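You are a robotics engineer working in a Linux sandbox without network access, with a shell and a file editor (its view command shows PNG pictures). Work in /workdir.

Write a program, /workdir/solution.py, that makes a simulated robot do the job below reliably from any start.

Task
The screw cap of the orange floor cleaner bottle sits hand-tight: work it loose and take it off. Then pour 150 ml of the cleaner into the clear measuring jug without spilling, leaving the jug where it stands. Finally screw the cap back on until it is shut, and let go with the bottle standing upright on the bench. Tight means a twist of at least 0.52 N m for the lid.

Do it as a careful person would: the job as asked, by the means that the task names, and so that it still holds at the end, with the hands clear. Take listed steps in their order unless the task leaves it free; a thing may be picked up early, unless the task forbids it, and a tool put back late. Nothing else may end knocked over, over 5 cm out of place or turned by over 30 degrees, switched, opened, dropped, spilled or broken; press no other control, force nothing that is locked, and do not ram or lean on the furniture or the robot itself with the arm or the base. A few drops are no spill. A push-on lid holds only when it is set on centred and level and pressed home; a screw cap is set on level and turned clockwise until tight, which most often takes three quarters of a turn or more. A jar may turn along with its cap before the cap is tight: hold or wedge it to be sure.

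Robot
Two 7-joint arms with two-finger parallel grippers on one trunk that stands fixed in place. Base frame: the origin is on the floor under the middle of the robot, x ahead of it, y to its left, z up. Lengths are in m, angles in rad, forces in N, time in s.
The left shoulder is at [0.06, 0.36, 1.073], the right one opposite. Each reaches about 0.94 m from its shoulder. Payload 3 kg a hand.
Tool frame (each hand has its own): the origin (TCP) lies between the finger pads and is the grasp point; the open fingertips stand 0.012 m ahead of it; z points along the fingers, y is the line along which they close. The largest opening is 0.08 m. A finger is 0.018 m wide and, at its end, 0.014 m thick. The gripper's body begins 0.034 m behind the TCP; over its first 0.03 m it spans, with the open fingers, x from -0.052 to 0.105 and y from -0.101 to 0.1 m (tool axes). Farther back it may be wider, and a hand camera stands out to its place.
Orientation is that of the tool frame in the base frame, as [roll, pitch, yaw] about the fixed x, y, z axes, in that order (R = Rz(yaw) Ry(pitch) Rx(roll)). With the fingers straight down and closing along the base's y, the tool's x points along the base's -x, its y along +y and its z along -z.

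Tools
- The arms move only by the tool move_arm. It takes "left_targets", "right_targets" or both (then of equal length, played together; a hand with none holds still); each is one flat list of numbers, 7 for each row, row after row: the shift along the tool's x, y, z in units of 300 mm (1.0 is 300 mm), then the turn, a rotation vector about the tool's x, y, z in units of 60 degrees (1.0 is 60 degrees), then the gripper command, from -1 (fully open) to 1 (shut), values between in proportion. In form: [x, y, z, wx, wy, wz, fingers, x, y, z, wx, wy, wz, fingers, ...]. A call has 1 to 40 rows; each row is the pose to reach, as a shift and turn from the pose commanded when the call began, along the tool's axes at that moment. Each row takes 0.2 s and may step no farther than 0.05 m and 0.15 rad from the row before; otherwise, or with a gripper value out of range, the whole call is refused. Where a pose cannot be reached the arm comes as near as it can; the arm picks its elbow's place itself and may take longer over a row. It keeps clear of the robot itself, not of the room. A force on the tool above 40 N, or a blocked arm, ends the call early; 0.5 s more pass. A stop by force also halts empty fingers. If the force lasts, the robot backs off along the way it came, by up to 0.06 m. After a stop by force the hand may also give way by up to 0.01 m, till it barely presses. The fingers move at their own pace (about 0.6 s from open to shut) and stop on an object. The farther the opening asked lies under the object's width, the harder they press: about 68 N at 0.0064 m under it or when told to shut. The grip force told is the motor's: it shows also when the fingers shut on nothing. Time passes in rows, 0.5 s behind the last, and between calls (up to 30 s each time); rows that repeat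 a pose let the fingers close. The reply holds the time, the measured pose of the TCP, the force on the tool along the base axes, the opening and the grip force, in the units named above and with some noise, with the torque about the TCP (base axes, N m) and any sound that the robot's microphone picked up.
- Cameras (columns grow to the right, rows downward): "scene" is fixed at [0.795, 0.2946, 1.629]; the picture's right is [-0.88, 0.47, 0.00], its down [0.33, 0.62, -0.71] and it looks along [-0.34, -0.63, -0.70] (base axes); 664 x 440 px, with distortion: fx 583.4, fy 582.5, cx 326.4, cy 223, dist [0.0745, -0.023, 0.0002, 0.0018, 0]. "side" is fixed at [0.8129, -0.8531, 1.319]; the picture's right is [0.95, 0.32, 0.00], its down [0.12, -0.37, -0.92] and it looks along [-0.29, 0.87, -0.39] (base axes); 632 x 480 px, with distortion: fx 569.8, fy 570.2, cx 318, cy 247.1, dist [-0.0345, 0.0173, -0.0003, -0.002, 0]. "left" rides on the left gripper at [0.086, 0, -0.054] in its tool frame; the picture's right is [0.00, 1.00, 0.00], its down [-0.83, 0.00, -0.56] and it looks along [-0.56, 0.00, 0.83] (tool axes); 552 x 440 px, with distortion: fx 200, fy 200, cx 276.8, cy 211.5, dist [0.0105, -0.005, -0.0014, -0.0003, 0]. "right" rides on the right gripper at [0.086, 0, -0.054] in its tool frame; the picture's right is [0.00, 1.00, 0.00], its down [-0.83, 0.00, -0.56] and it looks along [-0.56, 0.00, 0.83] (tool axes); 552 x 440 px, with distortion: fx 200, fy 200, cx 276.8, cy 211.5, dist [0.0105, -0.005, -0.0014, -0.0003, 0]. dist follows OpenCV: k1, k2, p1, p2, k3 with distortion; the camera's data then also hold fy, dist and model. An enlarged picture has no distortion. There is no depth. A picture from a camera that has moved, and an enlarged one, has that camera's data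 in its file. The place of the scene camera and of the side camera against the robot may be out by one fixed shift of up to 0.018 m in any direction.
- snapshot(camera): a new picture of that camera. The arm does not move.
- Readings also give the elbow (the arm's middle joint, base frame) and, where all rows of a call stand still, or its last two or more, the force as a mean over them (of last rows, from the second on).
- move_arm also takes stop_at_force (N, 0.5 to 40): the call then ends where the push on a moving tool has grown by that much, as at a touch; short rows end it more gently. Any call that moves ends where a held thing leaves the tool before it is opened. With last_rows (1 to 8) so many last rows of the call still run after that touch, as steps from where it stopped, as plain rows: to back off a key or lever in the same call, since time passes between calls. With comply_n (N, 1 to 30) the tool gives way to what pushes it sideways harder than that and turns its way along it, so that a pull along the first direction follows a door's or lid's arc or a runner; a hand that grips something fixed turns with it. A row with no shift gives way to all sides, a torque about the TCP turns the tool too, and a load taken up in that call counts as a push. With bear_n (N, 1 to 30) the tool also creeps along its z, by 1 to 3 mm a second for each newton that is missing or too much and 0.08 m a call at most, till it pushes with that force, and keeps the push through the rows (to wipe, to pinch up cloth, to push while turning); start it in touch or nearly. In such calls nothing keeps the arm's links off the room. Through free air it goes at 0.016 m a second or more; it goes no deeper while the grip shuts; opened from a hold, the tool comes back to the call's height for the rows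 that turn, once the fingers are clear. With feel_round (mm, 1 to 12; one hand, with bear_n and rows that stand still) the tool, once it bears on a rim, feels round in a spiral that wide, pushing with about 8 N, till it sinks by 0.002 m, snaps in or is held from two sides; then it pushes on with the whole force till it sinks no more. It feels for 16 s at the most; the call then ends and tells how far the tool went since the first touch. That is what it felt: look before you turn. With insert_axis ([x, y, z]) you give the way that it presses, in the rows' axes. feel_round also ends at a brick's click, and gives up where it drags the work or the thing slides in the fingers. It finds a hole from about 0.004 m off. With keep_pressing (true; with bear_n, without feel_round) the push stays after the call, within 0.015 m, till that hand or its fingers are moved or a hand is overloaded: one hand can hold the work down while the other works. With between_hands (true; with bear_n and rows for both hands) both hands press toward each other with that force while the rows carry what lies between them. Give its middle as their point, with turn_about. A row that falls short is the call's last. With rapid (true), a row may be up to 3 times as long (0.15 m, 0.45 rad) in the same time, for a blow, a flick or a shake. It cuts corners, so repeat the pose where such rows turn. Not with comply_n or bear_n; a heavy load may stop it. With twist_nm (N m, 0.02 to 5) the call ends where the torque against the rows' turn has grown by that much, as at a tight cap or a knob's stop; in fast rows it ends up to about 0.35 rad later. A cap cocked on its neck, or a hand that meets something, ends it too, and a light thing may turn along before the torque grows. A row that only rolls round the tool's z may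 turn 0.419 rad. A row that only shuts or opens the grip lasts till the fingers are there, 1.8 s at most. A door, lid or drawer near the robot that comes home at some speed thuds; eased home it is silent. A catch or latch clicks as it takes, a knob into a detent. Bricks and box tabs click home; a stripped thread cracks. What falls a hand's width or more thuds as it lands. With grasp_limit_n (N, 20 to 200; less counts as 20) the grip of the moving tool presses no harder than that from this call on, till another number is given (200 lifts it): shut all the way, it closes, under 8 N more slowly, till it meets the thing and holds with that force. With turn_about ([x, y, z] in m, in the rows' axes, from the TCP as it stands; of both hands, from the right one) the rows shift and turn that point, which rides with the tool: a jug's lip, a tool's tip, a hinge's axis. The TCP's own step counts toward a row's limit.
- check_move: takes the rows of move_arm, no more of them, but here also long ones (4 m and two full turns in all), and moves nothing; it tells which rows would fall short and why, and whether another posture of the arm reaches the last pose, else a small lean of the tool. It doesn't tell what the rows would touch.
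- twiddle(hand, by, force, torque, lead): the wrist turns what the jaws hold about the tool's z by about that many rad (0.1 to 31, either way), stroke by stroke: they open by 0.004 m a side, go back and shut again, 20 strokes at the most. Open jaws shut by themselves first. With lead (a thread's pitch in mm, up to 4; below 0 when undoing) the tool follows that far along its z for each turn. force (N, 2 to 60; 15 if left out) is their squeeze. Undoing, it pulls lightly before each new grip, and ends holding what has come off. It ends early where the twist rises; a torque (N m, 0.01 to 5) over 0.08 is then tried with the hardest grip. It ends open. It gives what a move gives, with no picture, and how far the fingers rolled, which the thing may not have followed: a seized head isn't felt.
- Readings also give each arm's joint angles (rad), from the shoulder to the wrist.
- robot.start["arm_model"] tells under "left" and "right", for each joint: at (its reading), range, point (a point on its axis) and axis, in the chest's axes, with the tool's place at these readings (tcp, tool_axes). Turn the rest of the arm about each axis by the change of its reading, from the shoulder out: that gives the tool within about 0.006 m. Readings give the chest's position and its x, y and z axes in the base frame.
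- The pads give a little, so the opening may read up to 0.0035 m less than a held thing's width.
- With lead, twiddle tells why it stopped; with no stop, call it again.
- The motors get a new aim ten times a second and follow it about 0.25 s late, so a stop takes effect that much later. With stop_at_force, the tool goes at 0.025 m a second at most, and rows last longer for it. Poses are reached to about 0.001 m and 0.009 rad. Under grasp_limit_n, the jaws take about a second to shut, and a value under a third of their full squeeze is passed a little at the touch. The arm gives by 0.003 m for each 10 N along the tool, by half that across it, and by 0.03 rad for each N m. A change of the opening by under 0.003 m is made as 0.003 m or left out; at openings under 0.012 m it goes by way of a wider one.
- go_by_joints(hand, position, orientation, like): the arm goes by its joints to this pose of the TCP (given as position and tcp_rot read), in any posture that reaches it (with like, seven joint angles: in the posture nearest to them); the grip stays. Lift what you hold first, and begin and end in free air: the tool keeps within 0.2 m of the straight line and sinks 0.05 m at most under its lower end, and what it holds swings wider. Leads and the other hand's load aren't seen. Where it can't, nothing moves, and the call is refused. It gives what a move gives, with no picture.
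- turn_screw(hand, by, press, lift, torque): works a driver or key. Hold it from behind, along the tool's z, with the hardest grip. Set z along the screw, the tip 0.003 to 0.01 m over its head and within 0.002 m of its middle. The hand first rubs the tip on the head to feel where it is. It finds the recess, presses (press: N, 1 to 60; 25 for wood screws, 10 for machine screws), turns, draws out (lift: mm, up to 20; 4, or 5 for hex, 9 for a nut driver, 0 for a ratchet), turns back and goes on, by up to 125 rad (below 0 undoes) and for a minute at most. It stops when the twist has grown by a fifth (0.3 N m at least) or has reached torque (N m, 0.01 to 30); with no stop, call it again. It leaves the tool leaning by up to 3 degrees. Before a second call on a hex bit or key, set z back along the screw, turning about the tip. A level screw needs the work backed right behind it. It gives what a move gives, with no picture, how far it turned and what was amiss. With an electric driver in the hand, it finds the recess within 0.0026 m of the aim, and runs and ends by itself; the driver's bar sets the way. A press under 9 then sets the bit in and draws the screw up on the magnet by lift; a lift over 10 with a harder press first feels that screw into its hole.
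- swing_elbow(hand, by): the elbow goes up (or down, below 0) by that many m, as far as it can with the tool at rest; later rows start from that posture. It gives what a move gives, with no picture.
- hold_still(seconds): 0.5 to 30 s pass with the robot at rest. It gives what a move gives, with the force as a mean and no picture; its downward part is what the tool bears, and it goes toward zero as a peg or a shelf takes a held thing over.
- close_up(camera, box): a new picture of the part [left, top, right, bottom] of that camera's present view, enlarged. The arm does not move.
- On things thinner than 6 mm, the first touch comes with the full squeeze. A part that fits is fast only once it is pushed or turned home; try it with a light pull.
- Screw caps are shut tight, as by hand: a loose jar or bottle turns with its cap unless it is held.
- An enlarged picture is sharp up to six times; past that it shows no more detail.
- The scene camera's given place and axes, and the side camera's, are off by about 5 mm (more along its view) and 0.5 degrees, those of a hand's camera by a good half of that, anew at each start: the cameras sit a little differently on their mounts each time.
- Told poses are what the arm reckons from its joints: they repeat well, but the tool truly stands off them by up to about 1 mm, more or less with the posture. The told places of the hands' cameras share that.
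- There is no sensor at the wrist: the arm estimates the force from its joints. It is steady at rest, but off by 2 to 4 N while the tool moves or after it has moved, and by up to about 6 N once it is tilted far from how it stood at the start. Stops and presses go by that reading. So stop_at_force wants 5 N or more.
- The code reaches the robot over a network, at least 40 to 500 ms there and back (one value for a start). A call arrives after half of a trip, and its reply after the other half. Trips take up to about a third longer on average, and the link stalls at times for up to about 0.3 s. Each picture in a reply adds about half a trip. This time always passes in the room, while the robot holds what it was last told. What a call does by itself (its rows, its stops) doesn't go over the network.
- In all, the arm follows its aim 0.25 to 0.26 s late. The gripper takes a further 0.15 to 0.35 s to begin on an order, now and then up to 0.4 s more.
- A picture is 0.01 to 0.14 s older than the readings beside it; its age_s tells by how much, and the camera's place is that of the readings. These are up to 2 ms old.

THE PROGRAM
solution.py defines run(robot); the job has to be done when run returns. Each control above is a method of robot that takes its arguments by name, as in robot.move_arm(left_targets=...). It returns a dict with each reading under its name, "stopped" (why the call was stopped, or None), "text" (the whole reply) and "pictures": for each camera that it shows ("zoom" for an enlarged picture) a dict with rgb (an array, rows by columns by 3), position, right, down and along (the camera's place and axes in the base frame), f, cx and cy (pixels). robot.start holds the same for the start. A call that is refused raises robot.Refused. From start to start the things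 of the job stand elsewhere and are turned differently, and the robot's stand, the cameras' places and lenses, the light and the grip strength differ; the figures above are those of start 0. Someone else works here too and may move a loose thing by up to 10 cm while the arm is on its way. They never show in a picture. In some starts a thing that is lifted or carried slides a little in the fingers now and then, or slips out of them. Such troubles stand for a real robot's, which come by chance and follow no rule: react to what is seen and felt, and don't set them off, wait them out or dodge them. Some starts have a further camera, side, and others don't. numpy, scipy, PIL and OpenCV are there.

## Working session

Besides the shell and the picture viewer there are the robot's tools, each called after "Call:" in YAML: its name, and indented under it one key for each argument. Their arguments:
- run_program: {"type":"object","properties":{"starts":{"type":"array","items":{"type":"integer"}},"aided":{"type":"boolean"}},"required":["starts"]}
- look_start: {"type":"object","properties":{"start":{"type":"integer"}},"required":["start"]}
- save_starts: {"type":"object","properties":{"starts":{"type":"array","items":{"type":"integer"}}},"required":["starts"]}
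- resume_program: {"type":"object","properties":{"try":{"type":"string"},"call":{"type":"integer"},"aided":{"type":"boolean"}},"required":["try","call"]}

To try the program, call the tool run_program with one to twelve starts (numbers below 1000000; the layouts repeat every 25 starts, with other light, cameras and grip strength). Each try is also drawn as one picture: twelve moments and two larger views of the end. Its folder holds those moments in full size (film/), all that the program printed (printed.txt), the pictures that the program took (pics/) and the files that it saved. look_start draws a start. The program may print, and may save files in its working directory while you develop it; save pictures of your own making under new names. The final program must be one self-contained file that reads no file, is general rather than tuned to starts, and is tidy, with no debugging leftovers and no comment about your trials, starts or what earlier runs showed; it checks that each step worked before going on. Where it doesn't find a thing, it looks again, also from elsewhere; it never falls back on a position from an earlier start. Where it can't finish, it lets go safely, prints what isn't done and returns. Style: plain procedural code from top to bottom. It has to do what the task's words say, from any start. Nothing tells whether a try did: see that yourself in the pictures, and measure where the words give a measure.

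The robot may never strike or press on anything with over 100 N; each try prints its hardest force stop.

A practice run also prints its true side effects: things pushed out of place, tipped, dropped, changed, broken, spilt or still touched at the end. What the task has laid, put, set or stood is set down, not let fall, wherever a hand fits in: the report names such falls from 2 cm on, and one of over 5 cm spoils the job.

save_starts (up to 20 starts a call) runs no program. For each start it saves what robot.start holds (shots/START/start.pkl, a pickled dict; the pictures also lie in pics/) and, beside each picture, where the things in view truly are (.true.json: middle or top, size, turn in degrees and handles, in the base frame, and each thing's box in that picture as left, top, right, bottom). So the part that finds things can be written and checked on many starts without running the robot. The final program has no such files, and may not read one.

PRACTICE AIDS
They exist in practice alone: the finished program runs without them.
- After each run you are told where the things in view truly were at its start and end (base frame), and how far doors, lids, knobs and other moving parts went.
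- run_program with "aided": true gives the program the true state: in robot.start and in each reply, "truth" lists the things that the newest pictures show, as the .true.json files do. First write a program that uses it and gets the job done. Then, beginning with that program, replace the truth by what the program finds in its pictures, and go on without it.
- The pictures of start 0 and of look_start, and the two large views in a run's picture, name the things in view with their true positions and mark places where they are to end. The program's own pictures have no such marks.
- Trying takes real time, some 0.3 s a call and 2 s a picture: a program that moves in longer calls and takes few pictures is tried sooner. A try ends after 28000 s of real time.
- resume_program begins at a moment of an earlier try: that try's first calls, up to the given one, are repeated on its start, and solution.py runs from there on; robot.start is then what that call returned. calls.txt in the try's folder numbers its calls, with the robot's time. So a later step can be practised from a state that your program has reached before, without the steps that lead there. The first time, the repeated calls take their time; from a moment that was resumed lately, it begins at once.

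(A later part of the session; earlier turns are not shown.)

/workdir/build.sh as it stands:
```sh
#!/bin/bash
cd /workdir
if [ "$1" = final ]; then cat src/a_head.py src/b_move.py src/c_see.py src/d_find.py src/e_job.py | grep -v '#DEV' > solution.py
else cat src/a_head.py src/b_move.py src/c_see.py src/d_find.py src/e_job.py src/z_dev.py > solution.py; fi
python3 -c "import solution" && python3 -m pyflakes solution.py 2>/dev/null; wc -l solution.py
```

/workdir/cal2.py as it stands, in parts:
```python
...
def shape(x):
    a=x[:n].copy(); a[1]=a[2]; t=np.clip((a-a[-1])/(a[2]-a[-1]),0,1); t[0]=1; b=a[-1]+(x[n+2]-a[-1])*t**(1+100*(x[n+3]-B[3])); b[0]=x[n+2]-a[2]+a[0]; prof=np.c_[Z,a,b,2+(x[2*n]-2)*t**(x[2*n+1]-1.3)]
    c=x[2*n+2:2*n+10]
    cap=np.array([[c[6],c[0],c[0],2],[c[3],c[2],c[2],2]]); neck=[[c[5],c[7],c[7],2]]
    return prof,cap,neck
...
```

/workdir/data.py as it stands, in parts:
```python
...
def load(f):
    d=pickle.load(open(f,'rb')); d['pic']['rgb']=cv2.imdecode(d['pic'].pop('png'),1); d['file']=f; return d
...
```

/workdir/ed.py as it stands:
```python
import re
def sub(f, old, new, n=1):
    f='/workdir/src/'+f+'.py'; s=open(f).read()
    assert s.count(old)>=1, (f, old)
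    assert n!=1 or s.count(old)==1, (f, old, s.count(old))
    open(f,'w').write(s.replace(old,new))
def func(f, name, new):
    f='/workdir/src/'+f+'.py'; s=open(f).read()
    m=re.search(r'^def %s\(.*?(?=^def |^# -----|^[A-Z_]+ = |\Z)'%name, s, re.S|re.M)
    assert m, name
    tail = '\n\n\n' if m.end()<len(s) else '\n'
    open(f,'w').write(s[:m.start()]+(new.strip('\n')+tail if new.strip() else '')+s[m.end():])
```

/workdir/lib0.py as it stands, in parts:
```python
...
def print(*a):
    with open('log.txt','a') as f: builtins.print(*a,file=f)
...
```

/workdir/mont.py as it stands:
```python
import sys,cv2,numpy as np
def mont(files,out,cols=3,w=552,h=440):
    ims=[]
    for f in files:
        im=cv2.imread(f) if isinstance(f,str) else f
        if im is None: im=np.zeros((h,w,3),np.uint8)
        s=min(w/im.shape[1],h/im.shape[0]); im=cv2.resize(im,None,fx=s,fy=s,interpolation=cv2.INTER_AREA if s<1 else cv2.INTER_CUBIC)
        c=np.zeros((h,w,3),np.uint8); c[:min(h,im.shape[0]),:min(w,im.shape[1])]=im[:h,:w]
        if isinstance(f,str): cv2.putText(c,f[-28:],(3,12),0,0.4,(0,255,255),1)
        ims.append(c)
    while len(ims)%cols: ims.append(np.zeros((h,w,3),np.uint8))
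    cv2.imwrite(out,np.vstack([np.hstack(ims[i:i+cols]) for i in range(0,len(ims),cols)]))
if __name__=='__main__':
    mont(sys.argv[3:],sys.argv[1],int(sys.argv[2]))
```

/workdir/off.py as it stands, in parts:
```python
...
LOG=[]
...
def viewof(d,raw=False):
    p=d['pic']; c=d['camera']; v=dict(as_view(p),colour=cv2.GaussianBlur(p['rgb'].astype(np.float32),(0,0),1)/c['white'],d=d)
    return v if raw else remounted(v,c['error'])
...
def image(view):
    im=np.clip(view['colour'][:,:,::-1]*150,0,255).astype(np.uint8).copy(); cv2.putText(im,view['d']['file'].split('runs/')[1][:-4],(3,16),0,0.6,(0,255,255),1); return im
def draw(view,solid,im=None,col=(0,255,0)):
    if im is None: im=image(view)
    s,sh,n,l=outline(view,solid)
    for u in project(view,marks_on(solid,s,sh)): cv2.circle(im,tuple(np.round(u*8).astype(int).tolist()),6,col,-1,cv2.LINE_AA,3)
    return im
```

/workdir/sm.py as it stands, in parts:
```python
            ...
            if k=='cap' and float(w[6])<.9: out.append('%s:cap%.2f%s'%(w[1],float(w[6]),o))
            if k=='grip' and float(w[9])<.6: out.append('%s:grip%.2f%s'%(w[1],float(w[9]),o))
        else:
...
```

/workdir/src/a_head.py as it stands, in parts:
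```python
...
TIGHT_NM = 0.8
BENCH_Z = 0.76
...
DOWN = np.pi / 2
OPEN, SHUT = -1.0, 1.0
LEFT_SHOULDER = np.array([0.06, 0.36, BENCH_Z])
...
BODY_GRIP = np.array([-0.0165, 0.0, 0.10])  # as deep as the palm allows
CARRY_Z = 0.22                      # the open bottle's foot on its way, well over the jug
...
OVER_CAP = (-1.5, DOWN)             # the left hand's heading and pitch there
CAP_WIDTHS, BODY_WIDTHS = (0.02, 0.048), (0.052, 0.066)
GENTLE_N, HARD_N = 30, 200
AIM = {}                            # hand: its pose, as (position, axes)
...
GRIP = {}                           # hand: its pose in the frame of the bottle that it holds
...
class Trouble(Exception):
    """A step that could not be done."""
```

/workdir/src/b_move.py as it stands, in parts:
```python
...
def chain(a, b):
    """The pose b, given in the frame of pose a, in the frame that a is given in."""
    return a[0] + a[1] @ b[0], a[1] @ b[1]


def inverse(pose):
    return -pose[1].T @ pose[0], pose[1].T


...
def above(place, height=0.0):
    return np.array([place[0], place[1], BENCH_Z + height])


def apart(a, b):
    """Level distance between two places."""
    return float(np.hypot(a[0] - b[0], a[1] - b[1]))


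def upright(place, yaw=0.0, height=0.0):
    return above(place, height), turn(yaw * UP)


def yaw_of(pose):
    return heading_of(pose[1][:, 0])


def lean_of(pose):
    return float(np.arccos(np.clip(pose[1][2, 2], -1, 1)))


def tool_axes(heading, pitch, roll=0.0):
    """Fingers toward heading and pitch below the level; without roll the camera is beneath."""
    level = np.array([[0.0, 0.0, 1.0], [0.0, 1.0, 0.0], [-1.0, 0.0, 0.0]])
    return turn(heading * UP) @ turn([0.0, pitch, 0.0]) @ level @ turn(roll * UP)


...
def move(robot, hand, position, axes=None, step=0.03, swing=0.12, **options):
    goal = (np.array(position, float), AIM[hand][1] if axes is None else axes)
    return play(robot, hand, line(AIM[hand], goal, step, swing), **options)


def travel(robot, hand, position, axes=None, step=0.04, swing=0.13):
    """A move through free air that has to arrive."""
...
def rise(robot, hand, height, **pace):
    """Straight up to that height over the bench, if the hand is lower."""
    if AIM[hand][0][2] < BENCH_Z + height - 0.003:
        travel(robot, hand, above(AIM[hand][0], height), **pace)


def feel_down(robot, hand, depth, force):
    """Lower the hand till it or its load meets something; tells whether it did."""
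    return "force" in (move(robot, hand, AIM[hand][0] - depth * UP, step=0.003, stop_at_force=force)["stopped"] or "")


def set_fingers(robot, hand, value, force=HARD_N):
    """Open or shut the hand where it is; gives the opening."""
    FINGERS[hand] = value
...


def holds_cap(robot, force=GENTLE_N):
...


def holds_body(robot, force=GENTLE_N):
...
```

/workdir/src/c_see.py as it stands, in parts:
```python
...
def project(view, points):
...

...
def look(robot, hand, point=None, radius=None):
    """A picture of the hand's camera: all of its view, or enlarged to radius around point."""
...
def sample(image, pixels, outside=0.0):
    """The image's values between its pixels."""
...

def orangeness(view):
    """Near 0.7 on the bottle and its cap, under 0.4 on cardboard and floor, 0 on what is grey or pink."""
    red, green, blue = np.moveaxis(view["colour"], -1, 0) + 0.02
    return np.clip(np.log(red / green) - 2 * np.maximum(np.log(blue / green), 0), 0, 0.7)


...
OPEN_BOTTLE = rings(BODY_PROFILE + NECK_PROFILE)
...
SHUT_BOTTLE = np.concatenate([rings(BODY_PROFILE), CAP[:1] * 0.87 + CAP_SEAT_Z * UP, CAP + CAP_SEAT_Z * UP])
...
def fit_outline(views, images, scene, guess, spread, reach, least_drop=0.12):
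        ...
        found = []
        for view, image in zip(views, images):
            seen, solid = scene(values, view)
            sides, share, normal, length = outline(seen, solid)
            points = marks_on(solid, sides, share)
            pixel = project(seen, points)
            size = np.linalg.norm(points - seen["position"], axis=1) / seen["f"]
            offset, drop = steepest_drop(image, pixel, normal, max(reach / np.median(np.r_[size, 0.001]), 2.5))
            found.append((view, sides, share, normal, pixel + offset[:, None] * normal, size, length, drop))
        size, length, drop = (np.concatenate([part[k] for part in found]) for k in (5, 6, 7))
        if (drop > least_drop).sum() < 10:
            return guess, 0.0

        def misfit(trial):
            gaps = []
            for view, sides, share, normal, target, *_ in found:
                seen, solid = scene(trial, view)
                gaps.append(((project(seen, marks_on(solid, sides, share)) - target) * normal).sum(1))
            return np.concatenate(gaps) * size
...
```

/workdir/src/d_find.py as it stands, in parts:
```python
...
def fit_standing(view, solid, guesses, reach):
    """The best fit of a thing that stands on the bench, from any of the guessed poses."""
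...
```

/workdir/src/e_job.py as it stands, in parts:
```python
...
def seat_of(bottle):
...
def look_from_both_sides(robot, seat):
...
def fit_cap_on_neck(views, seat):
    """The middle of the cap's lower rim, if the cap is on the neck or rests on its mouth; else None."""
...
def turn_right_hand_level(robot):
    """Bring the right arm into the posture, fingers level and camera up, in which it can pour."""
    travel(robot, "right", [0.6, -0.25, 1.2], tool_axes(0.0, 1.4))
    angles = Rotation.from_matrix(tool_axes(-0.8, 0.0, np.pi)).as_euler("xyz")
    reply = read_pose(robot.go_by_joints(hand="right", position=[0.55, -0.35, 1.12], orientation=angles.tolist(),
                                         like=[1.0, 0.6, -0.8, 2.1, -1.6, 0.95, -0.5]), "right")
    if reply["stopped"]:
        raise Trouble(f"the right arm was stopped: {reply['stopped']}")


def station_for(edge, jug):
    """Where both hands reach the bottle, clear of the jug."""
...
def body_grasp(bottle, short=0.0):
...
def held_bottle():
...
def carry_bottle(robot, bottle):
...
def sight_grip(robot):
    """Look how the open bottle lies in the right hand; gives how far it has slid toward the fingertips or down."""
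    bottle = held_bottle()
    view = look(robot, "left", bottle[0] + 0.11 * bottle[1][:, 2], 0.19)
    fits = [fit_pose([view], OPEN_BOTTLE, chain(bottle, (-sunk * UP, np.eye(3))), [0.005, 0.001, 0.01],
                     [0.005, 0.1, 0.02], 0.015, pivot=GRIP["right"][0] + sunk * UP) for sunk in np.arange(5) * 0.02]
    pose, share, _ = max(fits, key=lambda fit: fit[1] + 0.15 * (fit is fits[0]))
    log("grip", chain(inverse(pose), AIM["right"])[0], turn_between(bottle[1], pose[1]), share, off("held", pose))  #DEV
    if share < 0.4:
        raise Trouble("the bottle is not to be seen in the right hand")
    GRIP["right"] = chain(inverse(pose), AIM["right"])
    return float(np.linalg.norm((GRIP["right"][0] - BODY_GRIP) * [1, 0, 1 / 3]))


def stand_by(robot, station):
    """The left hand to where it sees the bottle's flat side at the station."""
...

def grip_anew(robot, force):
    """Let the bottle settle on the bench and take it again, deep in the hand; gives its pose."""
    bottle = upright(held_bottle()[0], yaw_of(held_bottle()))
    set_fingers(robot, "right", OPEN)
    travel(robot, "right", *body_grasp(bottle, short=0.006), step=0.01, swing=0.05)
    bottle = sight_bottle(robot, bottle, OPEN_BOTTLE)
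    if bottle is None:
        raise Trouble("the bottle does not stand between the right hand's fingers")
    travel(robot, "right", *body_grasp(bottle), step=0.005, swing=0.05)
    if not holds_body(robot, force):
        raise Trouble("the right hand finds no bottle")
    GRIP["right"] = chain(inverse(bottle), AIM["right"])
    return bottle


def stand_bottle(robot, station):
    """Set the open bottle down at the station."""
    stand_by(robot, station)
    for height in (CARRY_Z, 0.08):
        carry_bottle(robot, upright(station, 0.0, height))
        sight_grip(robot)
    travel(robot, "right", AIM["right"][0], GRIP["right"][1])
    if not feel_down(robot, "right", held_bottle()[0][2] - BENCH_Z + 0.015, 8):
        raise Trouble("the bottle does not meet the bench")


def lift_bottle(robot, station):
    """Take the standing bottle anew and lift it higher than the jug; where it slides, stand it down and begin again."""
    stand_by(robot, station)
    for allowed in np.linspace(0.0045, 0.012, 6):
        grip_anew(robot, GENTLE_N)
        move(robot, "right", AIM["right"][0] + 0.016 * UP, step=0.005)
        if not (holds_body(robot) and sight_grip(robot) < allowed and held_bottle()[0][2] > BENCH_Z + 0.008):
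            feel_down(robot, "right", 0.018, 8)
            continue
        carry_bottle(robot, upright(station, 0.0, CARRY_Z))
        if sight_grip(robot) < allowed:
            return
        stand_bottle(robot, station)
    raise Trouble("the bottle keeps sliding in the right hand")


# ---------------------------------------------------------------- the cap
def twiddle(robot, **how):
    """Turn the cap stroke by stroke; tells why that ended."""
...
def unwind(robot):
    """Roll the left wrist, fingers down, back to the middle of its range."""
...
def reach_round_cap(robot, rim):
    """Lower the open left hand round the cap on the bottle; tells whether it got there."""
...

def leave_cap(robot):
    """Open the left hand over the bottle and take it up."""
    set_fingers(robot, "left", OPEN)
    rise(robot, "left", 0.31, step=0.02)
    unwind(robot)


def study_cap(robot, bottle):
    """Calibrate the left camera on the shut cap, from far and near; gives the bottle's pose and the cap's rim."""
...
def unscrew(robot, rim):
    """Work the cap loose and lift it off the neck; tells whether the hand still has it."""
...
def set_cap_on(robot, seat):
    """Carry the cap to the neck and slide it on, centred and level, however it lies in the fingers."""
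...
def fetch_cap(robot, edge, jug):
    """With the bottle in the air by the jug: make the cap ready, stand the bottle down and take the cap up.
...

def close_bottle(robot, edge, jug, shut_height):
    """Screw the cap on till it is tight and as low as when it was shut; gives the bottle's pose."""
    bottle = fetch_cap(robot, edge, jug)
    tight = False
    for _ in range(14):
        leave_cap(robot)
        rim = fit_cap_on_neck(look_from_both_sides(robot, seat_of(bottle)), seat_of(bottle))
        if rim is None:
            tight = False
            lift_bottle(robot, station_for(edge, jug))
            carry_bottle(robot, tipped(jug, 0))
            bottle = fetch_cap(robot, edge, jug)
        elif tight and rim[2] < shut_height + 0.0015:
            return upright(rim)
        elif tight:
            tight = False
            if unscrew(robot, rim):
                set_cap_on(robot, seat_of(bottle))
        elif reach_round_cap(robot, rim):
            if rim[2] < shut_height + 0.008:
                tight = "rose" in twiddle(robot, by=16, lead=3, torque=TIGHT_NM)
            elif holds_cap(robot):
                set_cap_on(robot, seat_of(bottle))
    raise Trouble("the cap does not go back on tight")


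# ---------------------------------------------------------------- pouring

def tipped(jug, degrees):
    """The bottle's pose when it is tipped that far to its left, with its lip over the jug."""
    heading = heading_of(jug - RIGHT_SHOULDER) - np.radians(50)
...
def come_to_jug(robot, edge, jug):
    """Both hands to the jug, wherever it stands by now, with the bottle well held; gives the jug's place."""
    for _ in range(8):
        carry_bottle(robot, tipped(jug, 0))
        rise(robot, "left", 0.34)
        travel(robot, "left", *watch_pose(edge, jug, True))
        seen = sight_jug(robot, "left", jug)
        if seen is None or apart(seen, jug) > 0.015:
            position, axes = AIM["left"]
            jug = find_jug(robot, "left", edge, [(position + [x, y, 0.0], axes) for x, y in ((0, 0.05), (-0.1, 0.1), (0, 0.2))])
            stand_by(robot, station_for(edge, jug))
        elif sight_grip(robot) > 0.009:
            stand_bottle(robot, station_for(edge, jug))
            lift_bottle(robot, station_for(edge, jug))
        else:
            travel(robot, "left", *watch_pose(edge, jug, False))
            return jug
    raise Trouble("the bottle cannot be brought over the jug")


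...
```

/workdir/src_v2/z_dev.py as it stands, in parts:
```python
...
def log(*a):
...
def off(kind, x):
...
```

```bash
cd /workdir && cat > e10.py <<'E'
from ed import *
J='e_job'
sub('c_see','''def orangeness(view):''','''def without_hand(view, hand):
    """The view with the palm and the camera of that hand blanked out."""
    blank = np.zeros(view["colour"].shape[:2], np.uint8)
    corners = np.array(list(np.ndindex(2, 2, 2))) * 2 - 1
    for middle, half in (([0.0, 0.0, -0.07], [0.03, 0.103, 0.036]), ([0.075, 0.0, -0.06], [0.032, 0.018, 0.022])):
        pixels = project(view, (middle + corners * half) @ AIM[hand][1].T + AIM[hand][0])
        cv2.fillConvexPoly(blank, cv2.convexHull(pixels.astype(np.int32)), 1)
    return dict(view, colour=np.where(blank[..., None], np.nan, view["colour"]))


def orangeness(view):''')
sub('c_see','''            found.append((view, sides, share, normal, pixel + offset[:, None] * normal, size, length, drop))
''','''            length = length * np.isfinite(sample(image, pixel + 3 * normal) + sample(image, pixel - 3 * normal))
            found.append((view, sides, share, normal, pixel + offset[:, None] * normal, size, length, drop))
''')
sub('c_see','''        if (drop > least_drop).sum() < 10:''','''        if ((drop > least_drop) & (length > 0)).sum() < 10:''')
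sub(J,'''    view = look(robot, "left", bottle[0] + 0.11 * bottle[1][:, 2], 0.19)
''','''    view = without_hand(look(robot, "left", bottle[0] + 0.11 * bottle[1][:, 2], 0.19), "right")
''')
sub(J,'tool_axes(-0.8, 0.0, np.pi)','tool_axes(-0.8, 0.07, np.pi)')
E
python3 e10.py; cat > g1.py <<'E'
import off as O
from off import *
import sys,re
def truth_grip(v):
    t=v['d']['truth']['floor cleaner bottle']; return np.array(t['centre'])
ims=[]
for run in sys.argv[1:]:
    fs=sorted(glob.glob(f'runs/{run}/p[0-9][0-9][0-9]_*.pkl')); out=[]
    O.GRIP['right']=(BODY_GRIP.copy(),tool_axes(0,0,np.pi))
    for f in fs:
        if f.endswith('sight_bottle.pkl'): O.GRIP['right']=(BODY_GRIP.copy(),tool_axes(0,0,np.pi))
        if not f.endswith('sight_grip.pkl'): continue
        v=viewof(data.load(f)); O.AIM.update(v['d']['aim']); O.look=lambda *a: v
        s=O.sight_grip(None); b=O.held_bottle(); e=b[1].T@(b[0]+.124*b[1][:,2]-truth_grip(v))*1000
        out.append('%.0f°:%.1f/%.2f[%.0f,%.0f]'%(np.degrees(lean_of(b)),s*1000,LOG[-1][3],e[0],e[2]))
        if f[-19:-15] in('p036','p044','p017') and len(ims)<6:
            m=without_hand(v,'right'); im=image(v); im[np.isnan(m['colour'][...,0])]//=2; ims.append(draw(v,OPEN_BOTTLE@b[1].T+b[0],im))
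    print(run,' '.join(out[:19]))
mont(ims,'v/a.png',3,440,350)
E
python3 g1.py 031_start17 031_start21 031_start10 031_start12 031_start1 031_start5
```

```text
031_start17 0°:0.2/0.97[1,-0] 0°:0.2/1.00[1,1] 0°:1.4/1.00[2,1] 35°:0.8/1.00[2,-1] 55°:1.1/0.95[2,-2] 62°:0.8/0.88[2,-1] 68°:1.4/0.82[2,-2] 71°:1.5/0.78[2,-1] 74°:1.5/0.68[2,-2] 77°:2.0/0.71[3,-3] 80°:2.7/0.74[3,-2] 83°:2.9/0.76[4,-3] 84°:2.6/0.78[3,-1] 17°:1.3/1.00[2,1] 34°:1.1/1.00[2,-0] 54°:1.2/0.96[2,-1] 62°:1.3/0.87[2,-1] 68°:1.3/0.75[2,-1] 71°:1.7/0.72[3,-2]
031_start21 0°:0.3/0.97[-1,-0] 3°:23.7/0.99[0,0] 0°:23.6/0.93[0,-0] 3°:25.7/0.99[-1,0] 0°:0.2/0.97[-1,-0] 0°:0.6/0.92[-0,1] 0°:1.6/0.96[1,0] 35°:0.8/0.95[1,-0] 55°:1.8/0.94[1,-1] 62°:1.5/0.94[1,-1] 68°:0.7/0.90[1,-1] 71°:0.5/0.89[0,-2] 74°:0.9/0.88[-1,-1] 77°:1.3/0.92[-1,-2] 80°:1.1/0.95[-1,-1] 83°:2.4/0.93[-2,0] 84°:3.8/0.93[-4,0] 86°:4.0/0.91[-3,0] 88°:4.4/0.93[-5,0]
031_start10 0°:0.6/0.96[-0,1] 0°:1.3/0.98[-0,1] 0°:2.9/0.95[2,1] 35°:2.5/0.95[1,0] 55°:2.3/0.92[1,-0] 62°:2.4/0.89[0,-0] 68°:3.1/0.86[2,-1] 71°:2.8/0.85[1,-1] 74°:2.5/0.80[1,-2] 77°:2.2/0.83[0,-1] 80°:2.5/0.83[2,-2] 83°:2.9/0.89[1,-2] 85°:2.1/0.91[-0,0] 86°:2.5/0.90[1,-1] 88°:1.8/0.94[1,-1] 89°:1.9/0.94[-0,-1] 0°:1.0/0.98[-0,1] 0°:1.1/0.96[-1,0]
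031_start12 0°:0.3/0.98[-0,0] 0°:0.5/0.99[0,1] 0°:1.5/0.96[2,1] 35°:1.6/0.96[1,0] 55°:1.8/0.94[1,-2] 62°:1.5/0.91[2,-1] 68°:2.1/0.89[2,-2] 71°:2.5/0.85[2,-2] 74°:2.5/0.81[3,-2] 77°:2.7/0.82[2,-3] 80°:1.4/0.85[1,-2] 83°:1.8/0.87[1,-2] 85°:1.1/0.92[1,-1] 86°:0.3/0.93[0,-1] 88°:0.3/0.92[-0,-0] 1°:0.5/0.98[0,1] 0°:0.2/0.98[-0,-0] 0°:0.2/0.95[-0,-1] 2°:3.4/0.99[-0,1]
031_start1 0°:0.4/0.98[1,-0] 0°:0.1/0.99[1,-0] 5°:8.6/0.85[2,1] 35°:8.6/0.95[2,-0] 55°:8.6/0.87[2,-1] 62°:8.8/0.88[3,-1] 68°:8.9/0.87[2,-1] 71°:8.7/0.84[2,-1] 74°:8.1/0.77[3,-2] 77°:7.8/0.74[2,-2] 80°:8.2/0.76[2,-1] 83°:7.3/0.76[1,0] 85°:7.3/0.76[1,0] 86°:8.2/0.78[2,0] 88°:7.2/0.80[1,0] 5°:13.6/1.00[1,-0] 0°:13.3/0.97[1,-0]
031_start5 0°:0.1/0.94[-0,-1] 1°:3.0/0.99[1,-0] 2°:6.2/0.96[1,2] 35°:6.4/0.96[1,-1] 55°:6.8/0.95[2,-1] 62°:7.4/0.92[2,-2] 68°:7.5/0.90[2,-2] 71°:7.4/0.86[2,-1] 74°:6.8/0.83[1,-1] 77°:6.4/0.83[1,-2] 80°:5.3/0.86[0,-1] 83°:5.5/0.91[-0,-1] 84°:5.1/0.93[-0,-1] 86°:3.7/0.92[-1,-0] 88°:4.2/0.92[-1,1] 0°:5.5/0.98[0,-0] 0°:5.2/0.96[0,-1]
```

View /workdir/v/a.png

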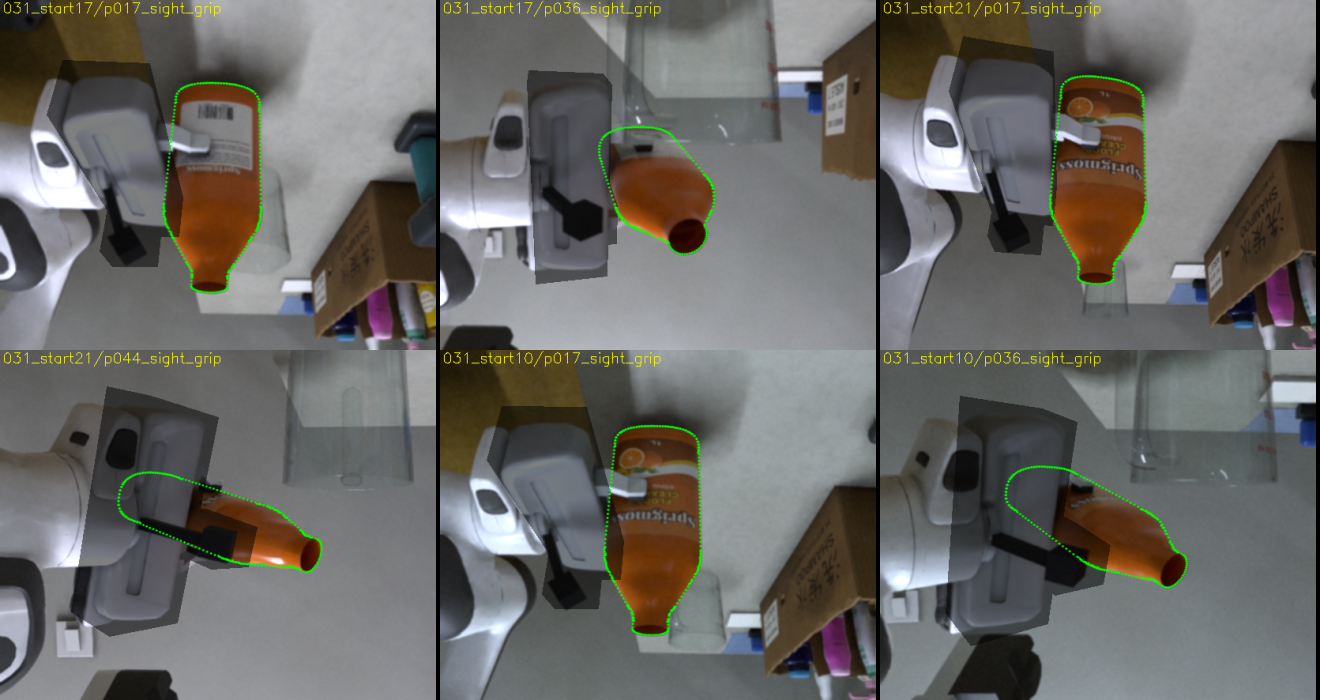

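```bash
cd /workdir && grep -B3 -A12 "# 18 grip" runs/031_start21/log.txt | cut -c1-170; grep -h " grip " runs/0[0-3]*/log.txt | awk '{gsub(/[\[\],]/,"",$6); if ($6>0.115) print}' | cut -c1-120 | head -20; grep -l " grip " runs/0*/log.txt | wc -l
```

```text
R t=133 p=[0.6711, 0.1002, 0.8749] F=[1.1, 1.8, -1.4] Tz=-0.38 w=0.0600 q=[0.6, 0.9, 0.3, 1.6, -2.2, 1.3, -0.6] 
# 17 grip [-0.0164, -0.0005, 0.099] [0.0017, 0.002, 0.0056] 0.9486 OFF [-0.4, 0.9, -0.2] yaw -0 tilt 0.3/0
R t=136 p=[0.6713, 0.0973, 1.0793] F=[0.2, 3.3, -2.1] Tz=-0.56 w=0.0580 q=[0.5, 0.5, 0.3, 1.8, -2.2, 1.1, -0.8] 
# 18 grip [-0.0171, 0.0001, 0.1711] [-0.0019, 0.0557, -0.0052] 0.928 OFF [0.1, 0.2, 0.4] yaw -0 tilt 2.8/3
L t=138 p=[0.7083, 0.3183, 1.1201] F=[-0.1, 0.0, 2.0] Tz=0.16 w=0.0800 q=[-0.4, 0.3, 0.3, 1.6, 0.5, 1.3, -1.7] 
R t=139 p=[0.6716, 0.0987, 1.1508] F=[-0.1, 4.5, -1.1] Tz=-0.51 w=0.0580 q=[0.5, 0.4, 0.3, 1.8, -2.2, 1.0, -0.9] 
# 19 grip [-0.0178, 0.0007, 0.1708] [-0.0006, -0.002, -0.0045] 0.8839 OFF [0.4, -0.4, -0.1] yaw -0 tilt 0.4/0
R t=142 p=[0.6714, 0.0995, 1.0114] F=[0.4, 2.9, -1.2] Tz=-0.34 w=0.0558 q=[0.6, 0.6, 0.3, 1.8, -2.3, 1.2, -0.7] 
# 20 grip [-0.0201, 0.0004, 0.1763] [-0.0004, 0.0421, 0.0017] 0.9113 OFF [-0.8, 0.3, 0.3] yaw -1 tilt 2.5/2
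R t=144 p=[0.6706, 0.1, 1.0109] F=[0.6, 2.6, 0.0] Tz=-0.24 w=0.0558 q=[0.6, 0.6, 0.3, 1.8, -2.3, 1.2, -0.6] 
R t=152 p=[0.6713, 0.0996, 0.9359] F=[-1.1, 2.9, 3.6] Tz=-0.20 w=0.0556 q=[0.6, 0.8, 0.2, 1.7, -2.4, 1.3, -0.6] stopped in row 37 (right hand): the force on the tool chan
R t=153 p=[0.6713, 0.0996, 0.9361] F=[-0.1, 2.7, 4.0] Tz=-0.28 w=0.0796 q=[0.6, 0.8, 0.2, 1.7, -2.4, 1.3, -0.6] 
R t=156 p=[0.6713, 0.0992, 0.8597] F=[-1.0, 2.8, 2.5] Tz=-0.38 w=0.0796 q=[0.6, 0.9, 0.2, 1.7, -2.4, 1.3, -0.5] 
# 21 bottle [0.6918, 0.0997, 0.76] -0.0129 0.944 OFF [-0.2, 0.7, 0.0] yaw -1 tilt 0.0/0
R t=157 p=[0.6751, 0.1005, 0.8602] F=[-2.8, 2.4, 0.4] Tz=-0.17 w=0.0796 q=[0.6, 0.9, 0.2, 1.6, -2.3, 1.3, -0.6] 
R t=159 p=[0.6751, 0.1002, 0.8601] F=[-3.3, 2.6, 1.0] Tz=-0.21 w=0.0600 q=[0.6, 0.9, 0.2, 1.6, -2.3, 1.3, -0.6] 
# 18 grip [-0.0162, -0.0003, 0.1213 [0.0003, 0.0496, 0.0005] 0.3435 OFF [2.4, 1.0, 37.7] yaw -0 tilt 3.1/3
# 18 grip [-0.0171, 0.0001, 0.1711 [-0.0019, 0.0557, -0.0052] 0.928 OFF [0.1, 0.2, 0.4] yaw -0 tilt 2.8/3
# 19 grip [-0.0178, 0.0007, 0.1708 [-0.0006, -0.002, -0.0045] 0.8839 OFF [0.4, -0.4, -0.1] yaw -0 tilt 0.4/0
# 20 grip [-0.0201, 0.0004, 0.1763 [-0.0004, 0.0421, 0.0017] 0.9113 OFF [-0.8, 0.3, 0.3] yaw -1 tilt 2.5/2
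26
```

```bash
cd /workdir && cat > e11.py <<'E'
from ed import *
J='e_job'
sub('a_head','(0.02, 0.048), (0.052, 0.066)','(0.02, 0.048), (0.03, 0.066)')
sub(J,'for sunk in np.arange(5) * 0.02]','for sunk in np.arange(7) * 0.02]')
func(J,'sight_bottle','''
def sight_bottle(robot, bottle, solid=SHUT_BOTTLE, reach=0.012):
    """The standing bottle's pose from a close look where it should be, or None."""
    view = look(robot, "left", above(bottle[0], 0.17), 0.14)
    pose, share = fit_standing(view, solid, [bottle], reach)
    log("bottle", pose[0], yaw_of(pose), share, off("bottle", pose))  #DEV
    return pose if share > 0.6 else None
''')
func(J,'grip_anew','''
def grip_anew(robot, force):
    """Let the bottle settle on the bench and take it again, deep in the hand; gives its pose."""
    bottle = upright(held_bottle()[0], yaw_of(held_bottle()))
    set_fingers(robot, "right", OPEN)
    for short in (0.006, 0.0):
        robot.hold_still(seconds=0.5)
        bottle = sight_bottle(robot, bottle, OPEN_BOTTLE) or sight_bottle(robot, bottle, OPEN_BOTTLE, reach=0.04)
        if bottle is None:
            raise Trouble("the bottle does not stand between the right hand's fingers")
        travel(robot, "right", *body_grasp(bottle, short), step=0.008, swing=0.05)
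    if not holds_body(robot, force):
        raise Trouble("the right hand finds no bottle")
    GRIP["right"] = chain(inverse(bottle), AIM["right"])
    return bottle
''')
func(J,'stand_bottle','''
def stand_bottle(robot, station):
    """Set the open bottle down upright at the station, looking how it lies in the hand on the way."""
    stand_by(robot, station)
    if apart(held_bottle()[0], station) > 0.05:
        carry_bottle(robot, upright(station, 0.0, CARRY_Z))
    touched = False
    for _ in range(8):
        if not holds_body(robot):
            return
        sight_grip(robot)
        height = held_bottle()[0][2] - BENCH_Z
        if touched and height < 0.006:
            return
        move(robot, "right", *chain(upright(station, 0.0, max(height, 0.005)), GRIP["right"]), step=0.01)
        touched = feel_down(robot, "right", height + 0.015 if height < 0.09 else height - 0.06, 8)
    raise Trouble("the bottle does not meet the bench")
''')
func(J,'lift_bottle','''
def lift_bottle(robot, station):
    """Take the standing bottle anew and lift it higher than the jug; where it slides, stand it down and begin again."""
    stand_by(robot, station)
    for allowed in np.linspace(0.0045, 0.012, 7):
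        grip_anew(robot, GENTLE_N)
        for height in (0.03, 0.11, CARRY_Z):
            move(robot, "right", above(AIM["right"][0], BODY_GRIP[2] + height), step=0.02)
            if not holds_body(robot) or sight_grip(robot) > allowed:
                log("ODD regrip", height)  #DEV
                break
        else:
            return
        stand_bottle(robot, station)
    raise Trouble("the bottle keeps sliding in the right hand")
''')
func(J,'leave_cap','''
def leave_cap(robot):
    """Open the left hand over the bottle, no wider than needed, and take it up."""
    set_fingers(robot, "left", AJAR)
    rise(robot, "left", 0.31, step=0.02)
    set_fingers(robot, "left", OPEN)
    unwind(robot)
''')
sub('a_head','OPEN, SHUT = -1.0, 1.0','OPEN, AJAR, SHUT = -1.0, -0.45, 1.0')
func(J,'close_bottle','''
def close_bottle(robot, edge, jug, shut_height):
    """Screw the cap on till it is tight and as low as when it was shut; gives the bottle's pose."""
    bottle = fetch_cap(robot, edge, jug)
    tight = False
    for _ in range(16):
        leave_cap(robot)
        if tight:
            set_fingers(robot, "right", OPEN)  # lets the bottle settle
            holds_body(robot, HARD_N)
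        rim = fit_cap_on_neck(look_from_both_sides(robot, seat_of(bottle)), seat_of(bottle))
        if rim is None:
            tight = False
            lift_bottle(robot, station_for(edge, jug))
            carry_bottle(robot, tipped(jug, 0))
            bottle = fetch_cap(robot, edge, jug)
        elif tight:
            bottle, tight = upright(rim, yaw_of(bottle)), False
            if rim[2] < shut_height + 0.0015:
                return bottle
            log("ODD high")  #DEV
            if unscrew(robot, rim):
                set_cap_on(robot, seat_of(bottle))
        elif reach_round_cap(robot, rim):
            if rim[2] < shut_height + 0.008:
                tight = "rose" in twiddle(robot, by=16, lead=3, torque=TIGHT_NM)
            elif holds_cap(robot):
                set_cap_on(robot, seat_of(bottle))
    raise Trouble("the cap does not go back on tight")
''')
sub(J,'''        elif sight_grip(robot) > 0.009:
''','''        elif sight_grip(robot) > 0.01:
            log("ODD slid")  #DEV
''')
E
python3 e11.py && ./build.sh && sed -i 's/float(w\[9\])<.6/float(w[9])<.65/; s/if k==.cap. and float(w\[6\])<.9/if k=="cap" and float(w[6])<.9 and float(w[-2])<.85/' sm.py; grep -n "def set_cap_on" -A28 src/e_job.py | head -5
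```

```text
1225 solution.py
465:def set_cap_on(robot, seat):
466-    """Carry the cap to the neck and slide it on, centred and level, however it lies in the fingers."""
467-    if not carry_cap(robot, above(AIM["left"][0], 0.285)):
468-        return
469-    for _ in range(3):
```

Call:
run_program:
  starts: [14,15,16,19,20,22,23,24]
  aided: true

```text
start 14: the program ran to its end; ended at 544 s after 298 calls; force stops 0; side effects: none; picture: runs/032_start14/film.png
truly, at the start (base frame, m): floor cleaner bottle middle [0.641, 0.075, 0.884], turned -103.0 degrees; measuring jug middle [0.763, -0.332, 0.832], turned -69.0 degrees; lid middle [0.641, 0.075, 0.999], turned -103.0 degrees
truly, at the end (base frame, m): floor cleaner bottle middle [0.687, 0.1, 0.884], turned -180.0 degrees; measuring jug middle [0.763, -0.332, 0.832], turned -69.0 degrees; lid middle [0.687, 0.1, 1.0], turned 92.0 degrees; returned shampoo flip lid middle [0.915, 0.385, 0.945], turned to -0.0 degrees (shut 0.0, open 150.0); hand scanner middle [0.99, 0.14, 0.844], turned 90.0 degrees
truly, parts that move: returned shampoo flip lid turns from 0 (shut) to 150 (open) degrees: -0 at the start, -0 to -0 on the way, -0 at the end; print key slides from 0 (shut) to 2 (open) mm: -0 at the start, -0 to -0 on the way, -0 at the end; printer lid turns from 0 (shut) to 105 (open) degrees: -0 at the start, -0 to -0 on the way, -0 at the end; blue shampoo flip lid turns from 0 (shut) to 150 (open) degrees: -0 at the start, -0 to -0 on the way, -0 at the end
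The jug holds 148 ml.
Done.

start 15: the program ran to its end; ended at 44 s after 41 calls; force stops 0; side effects: floor cleaner tipped; floor cleaner was dropped, not set down; floor cleaner/cap was dropped, not set down; picture: runs/032_start15/film.png
truly, at the start (base frame, m): floor cleaner bottle middle [0.675, 0.082, 0.884], turned -74.0 degrees; measuring jug middle [0.706, -0.097, 0.832], turned -110.0 degrees; lid middle [0.675, 0.082, 0.999], turned -74.0 degrees
truly, at the end (base frame, m): floor cleaner bottle middle [0.707, 0.393, 0.791], turned -23.0 degrees; measuring jug middle [0.706, -0.097, 0.832], turned -110.0 degrees
truly, parts that move: returned shampoo flip lid turns from 0 (shut) to 150 (open) degrees: -0 at the start, -0 to -0 on the way, -0 at the end; print key slides from 0 (shut) to 2 (open) mm: -0 at the start, -0 to -0 on the way, -0 at the end
Stopped: the bottle is not to be seen standing on the bench.
Not done: take the cap off, pour 150 ml, screw the cap back on.

start 16: the program ran to its end; ended at 461 s after 300 calls; force stops 0; side effects: none; picture: runs/032_start16/film.png
truly, at the start (base frame, m): floor cleaner bottle middle [0.775, 0.03, 0.884], turned 159.0 degrees; measuring jug middle [0.836, -0.17, 0.832], turned 87.0 degrees; lid middle [0.775, 0.03, 0.999], turned 159.0 degrees
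truly, at the end (base frame, m): floor cleaner bottle middle [0.689, 0.118, 0.884], turned -179.0 degrees; measuring jug middle [0.836, -0.17, 0.832], turned 87.0 degrees; lid middle [0.689, 0.118, 1.0], turned 85.0 degrees; hand scanner middle [0.99, 0.19, 0.844], turned 90.0 degrees; scanner trigger middle [0.992, 0.19, 0.866], slid to -0.0 (shut 0.0, open 0.005)
truly, parts that move: scanner trigger slides from 0 (shut) to 5 (open) mm: -0 at the start, -0 to -0 on the way, -0 at the end; returned shampoo flip lid turns from 0 (shut) to 150 (open) degrees: -0 at the start, -0 to -0 on the way, -0 at the end; blue shampoo flip lid turns from 0 (shut) to 150 (open) degrees: -0 at the start, -0 to -0 on the way, -0 at the end; blue shampoo flip lid turns from 0 (shut) to 150 (open) degrees: -0 at the start, -0 to -0 on the way, -0 at the end; pink shampoo flip lid turns from 0 (shut) to 150 (open) degrees: -0 at the start, -0 to -0 on the way, -0 at the end; check scale tare button slides from 0 (shut) to 2 (open) mm: -0 at the start, -0 to -0 on the way, -0 at the end; blue shampoo flip lid turns from 0 (shut) to 150 (open) degrees: 0 at the start, 0 to 0 on the way, 0 at the end; print key slides from 0 (shut) to 2 (open) mm: -0 at the start, -0 to -0 on the way, -0 at the end
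The jug holds 149 ml.
Done.

start 19: the program ran to its end; ended at 526 s after 311 calls; force stops 0; side effects: none; picture: runs/032_start19/film.png
truly, at the start (base frame, m): floor cleaner bottle middle [0.746, -0.099, 0.884], turned -55.0 degrees; measuring jug middle [0.694, -0.323, 0.832], turned -133.0 degrees; lid middle [0.746, -0.099, 0.999], turned -55.0 degrees
truly, at the end (base frame, m): floor cleaner bottle middle [0.641, 0.1, 0.884], turned 0.0 degrees; measuring jug middle [0.694, -0.323, 0.832], turned -133.0 degrees; lid middle [0.641, 0.1, 1.0], turned -87.0 degrees; returned shampoo flip lid middle [0.865, 0.385, 0.945], turned to -0.0 degrees (shut 0.0, open 150.0); hand scanner middle [0.94, 0.14, 0.844], turned 90.0 degrees; scanner trigger middle [0.942, 0.14, 0.866], slid to -0.0 (shut 0.0, open 0.005)
truly, parts that move: returned shampoo flip lid turns from 0 (shut) to 150 (open) degrees: -0 at the start, -0 to -0 on the way, -0 at the end; blue shampoo flip lid turns from 0 (shut) to 150 (open) degrees: -0 at the start, -0 to -0 on the way, -0 at the end; scanner trigger slides from 0 (shut) to 5 (open) mm: -0 at the start, -0 to -0 on the way, -0 at the end; pink shampoo flip lid turns from 0 (shut) to 150 (open) degrees: -0 at the start, -0 to -0 on the way, -0 at the end; pink shampoo flip lid turns from 0 (shut) to 150 (open) degrees: -0 at the start, -0 to -0 on the way, -0 at the end; pink shampoo flip lid turns from 0 (shut) to 150 (open) degrees: -0 at the start, -0 to -0 on the way, -0 at the end; pink shampoo flip lid turns from 0 (shut) to 150 (open) degrees: 0 at the start, 0 to 0 on the way, 0 at the end; check scale tare button slides from 0 (shut) to 2 (open) mm: -0 at the start, -0 to -0 on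 the way, -0 at the end
The jug holds 151 ml.
Done.

start 20: the program ran to its end; ended at 472 s after 292 calls; force stops 0; side effects: none; picture: runs/032_start20/film.png
truly, at the start (base frame, m): floor cleaner bottle middle [0.785, 0.308, 0.884], turned 47.0 degrees; measuring jug middle [0.761, -0.024, 0.832], turned -158.0 degrees; lid middle [0.785, 0.308, 0.999], turned 47.0 degrees
truly, at the end (base frame, m): floor cleaner bottle middle [0.69, 0.231, 0.884], turned -3.0 degrees; measuring jug middle [0.761, -0.024, 0.832], turned -158.0 degrees; lid middle [0.69, 0.231, 1.0], turned -100.0 degrees; returned shampoo flip lid middle [0.915, 0.435, 0.945], turned to -0.0 degrees (shut 0.0, open 150.0); returned shampoo bottle middle [0.915, 0.435, 0.85], turned -90.0 degrees; hand scanner middle [0.99, 0.19, 0.844], turned 90.0 degrees
truly, parts that move: returned shampoo flip lid turns from 0 (shut) to 150 (open) degrees: -0 at the start, -0 to -0 on the way, -0 at the end; print key slides from 0 (shut) to 2 (open) mm: -0 at the start, -0 to -0 on the way, -0 at the end; printer power key slides from 0 (shut) to 2 (open) mm: -0 at the start, -0 to -0 on the way, -0 at the end; printer lid turns from 0 (shut) to 105 (open) degrees: -0 at the start, -0 to -0 on the way, -0 at the end; scanner trigger slides from 0 (shut) to 5 (open) mm: -0 at the start, -0 to -0 on the way, -0 at the end; blue shampoo flip lid turns from 0 (shut) to 150 (open) degrees: -0 at the start, -0 to -0 on the way, -0 at the end; pink shampoo flip lid turns from 0 (shut) to 150 (open) degrees: -0 at the start, -0 to -0 on the way, -0 at the end
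The jug holds 153 ml.
Done.

start 22: the program ran to its end; ended at 475 s after 300 calls; force stops 0; side effects: none; picture: runs/032_start22/film.png
truly, at the start (base frame, m): floor cleaner bottle middle [0.815, 0.435, 0.884], turned -61.0 degrees; measuring jug middle [0.804, -0.216, 0.832], turned 118.0 degrees; lid middle [0.815, 0.435, 0.999], turned -61.0 degrees
truly, at the end (base frame, m): floor cleaner bottle middle [0.691, 0.101, 0.884], turned 1.0 degrees; measuring jug middle [0.804, -0.216, 0.832], turned 119.0 degrees; lid middle [0.691, 0.101, 1.0], turned -88.0 degrees; returned shampoo flip lid middle [0.915, 0.335, 0.945], turned to -0.0 degrees (shut 0.0, open 150.0); hand scanner middle [0.99, 0.09, 0.844], turned 90.0 degrees; scanner trigger middle [0.992, 0.09, 0.866], slid to -0.0 (shut 0.0, open 0.005); returned shampoo bottle middle [0.915, 0.335, 0.85], turned -90.0 degrees
truly, parts that move: returned shampoo flip lid turns from 0 (shut) to 150 (open) degrees: -0 at the start, -0 to -0 on the way, -0 at the end; print key slides from 0 (shut) to 2 (open) mm: -0 at the start, -0 to -0 on the way, -0 at the end; printer power key slides from 0 (shut) to 2 (open) mm: -0 at the start, -0 to -0 on the way, -0 at the end; printer lid turns from 0 (shut) to 105 (open) degrees: -0 at the start, -0 to -0 on the way, -0 at the end; scanner trigger slides from 0 (shut) to 5 (open) mm: -0 at the start, -0 to -0 on the way, -0 at the end; blue shampoo flip lid turns from 0 (shut) to 150 (open) degrees: -0 at the start, -0 to -0 on the way, -0 at the end; pink shampoo flip lid turns from 0 (shut) to 150 (open) degrees: -0 at the start, -0 to -0 on the way, -0 at the end; pink shampoo flip lid turns from 0 (shut) to 150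 (open) degrees: -0 at the start, -0 to -0 on the way, -0 at the end
The jug holds 148 ml.
Done.

start 23: the program ran to its end; ended at 515 s after 316 calls; force stops 0; side effects: none; picture: runs/032_start23/film.png
truly, at the start (base frame, m): floor cleaner bottle middle [0.828, 0.136, 0.884], turned 44.0 degrees; measuring jug middle [0.727, -0.283, 0.832], turned 59.0 degrees; lid middle [0.828, 0.136, 0.999], turned 44.0 degrees; returned shampoo flip lid middle [0.915, 0.385, 0.945], turned to -0.0 degrees (shut 0.0, open 150.0)
truly, at the end (base frame, m): floor cleaner bottle middle [0.691, 0.099, 0.884], turned 0.0 degrees; measuring jug middle [0.727, -0.283, 0.832], turned 59.0 degrees; lid middle [0.691, 0.099, 1.0], turned -83.0 degrees; hand scanner middle [0.99, 0.14, 0.844], turned 90.0 degrees; returned shampoo flip lid middle [0.915, 0.385, 0.945], turned to -0.0 degrees (shut 0.0, open 150.0); scanner trigger middle [0.992, 0.14, 0.866], slid to -0.0 (shut 0.0, open 0.005)
truly, parts that move: returned shampoo flip lid turns from 0 (shut) to 150 (open) degrees: -0 at the start, -0 to -0 on the way, -0 at the end; scanner trigger slides from 0 (shut) to 5 (open) mm: -0 at the start, -0 to -0 on the way, -0 at the end; pink shampoo flip lid turns from 0 (shut) to 150 (open) degrees: -0 at the start, -0 to -0 on the way, -0 at the end; printer lid turns from 0 (shut) to 105 (open) degrees: -0 at the start, -0 to -0 on the way, -0 at the end; blue shampoo flip lid turns from 0 (shut) to 150 (open) degrees: -0 at the start, -0 to -0 on the way, -0 at the end; print key slides from 0 (shut) to 2 (open) mm: -0 at the start, -0 to -0 on the way, -0 at the end
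The jug holds 148 ml.
Done.

start 24: the program ran to its end; ended at 548 s after 293 calls; force stops 0; side effects: none; picture: runs/032_start24/film.png
truly, at the start (base frame, m): floor cleaner bottle middle [0.665, 0.121, 0.884], turned 176.0 degrees; measuring jug middle [0.805, -0.289, 0.832], turned -130.0 degrees; lid middle [0.665, 0.121, 0.999], turned 176.0 degrees
truly, at the end (base frame, m): floor cleaner bottle middle [0.69, 0.099, 0.884], turned -178.0 degrees; measuring jug middle [0.805, -0.289, 0.832], turned -130.0 degrees; lid middle [0.69, 0.099, 1.0], turned 92.0 degrees; hand scanner middle [0.99, 0.14, 0.844], turned 90.0 degrees; returned shampoo flip lid middle [0.915, 0.385, 0.945], turned to -0.0 degrees (shut 0.0, open 150.0); scanner trigger middle [0.992, 0.14, 0.866], slid to -0.0 (shut 0.0, open 0.005)
truly, parts that move: returned shampoo flip lid turns from 0 (shut) to 150 (open) degrees: -0 at the start, -0 to -0 on the way, -0 at the end; scanner trigger slides from 0 (shut) to 5 (open) mm: -0 at the start, -0 to -0 on the way, -0 at the end; print key slides from 0 (shut) to 2 (open) mm: -0 at the start, -0 to -0 on the way, -0 at the end; printer power key slides from 0 (shut) to 2 (open) mm: -0 at the start, -0 to -0 on the way, -0 at the end; printer lid turns from 0 (shut) to 105 (open) degrees: -0 at the start, -0 to -0 on the way, -0 at the end; blue shampoo flip lid turns from 0 (shut) to 150 (open) degrees: -0 at the start, -0 to -0 on the way, -0 at the end; pink shampoo flip lid turns from 0 (shut) to 150 (open) degrees: -0 at the start, -0 to -0 on the way, -0 at the end; pink shampoo flip lid turns from 0 (shut) to 150 (open) degrees: -0 at the start, -0 to -0 on the way, -0 at the end
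The jug holds 149 ml.
Done.
```

```bash
cd /workdir; python3 sm.py runs/032_*
```

```text
032_start14 edge 0.602 neck[-0.3,-0.9,-0.0] neck[-0.4,-0.8,-0.0] z0.3/0.63 roll-4.5 onset 91.0 148ml neck[-0.8,-0.8,0.0] inhand[-1.1,0.5,-0.1] z3.3/0.69 roll4.9 z0.1/0.64
032_start15 edge 0.608 9:bottle0.06[9.4,-19.1,-79.0] 11:bottle0.27[1.6,64.0,-79.0] L-heard: 'thud, thud'} 13:bottle0.17[-97.3,-53.7,93.0] 15:bottle0.16[-94.6,36.7,93.0] 17:bottle0.29[-77.5,-136.2,93.0] 17 TROUBLE the bottle is not to be seen standing on the bench
032_start16 edge 0.602 neck[-0.0,0.4,0.0] neck[-0.1,0.5,0.1] z0.7/0.65 roll-4.5 onset 89.5 149ml neck[-0.6,0.5,0.0] inhand[-2.2,0.9,1.8] 97 ONRIM z3.8/0.68 roll4.4 z1.0/0.64
032_start19 edge 0.556 7:bottle0.69[0.5,-0.6,0.0] 8:bottle0.70[-0.2,-0.8,0.0] neck[-0.1,0.1,-0.0] neck[-0.1,0.1,-0.0] z0.2/0.63 roll-4.4 onset 89.5 151ml neck[0.4,-0.2,0.0] inhand[0.1,-0.6,-0.5] z3.2/0.67 roll4.6 z0.3/0.64
032_start20 edge 0.6 neck[0.8,-0.1,0.0] neck[0.7,-0.2,0.0] z0.2/0.61 roll-4.5 onset 92.5 153ml neck[0.8,0.2,0.0] inhand[0.4,-0.1,-0.2] z3.1/0.64 roll4.5 z0.2/0.62
032_start22 edge 0.606 neck[0.0,-0.8,0.0] neck[-0.0,-0.7,-0.0] z0.3/0.61 roll-4.4 onset 89.5 148ml neck[-0.1,-0.2,0.0] inhand[-0.9,-0.3,0.4] z3.1/0.64 roll4.5 z0.2/0.63
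032_start23 edge 0.606 neck[0.1,-0.1,0.0] neck[0.1,0.0,0.0] z0.4/0.64 roll-4.4 onset 91.0 148ml neck[0.1,-0.3,0.0] inhand[-0.2,-0.3,0.1] z2.8/0.66 roll4.6 z0.0/0.62
032_start24 edge 0.606 neck[0.1,0.4,0.0] neck[-0.0,0.4,0.0] z0.1/0.63 roll-4.4 onset 89.5 149ml neck[0.6,-0.3,0.0] inhand[0.1,-0.1,0.4] z3.3/0.65 roll4.6 z0.3/0.61
```

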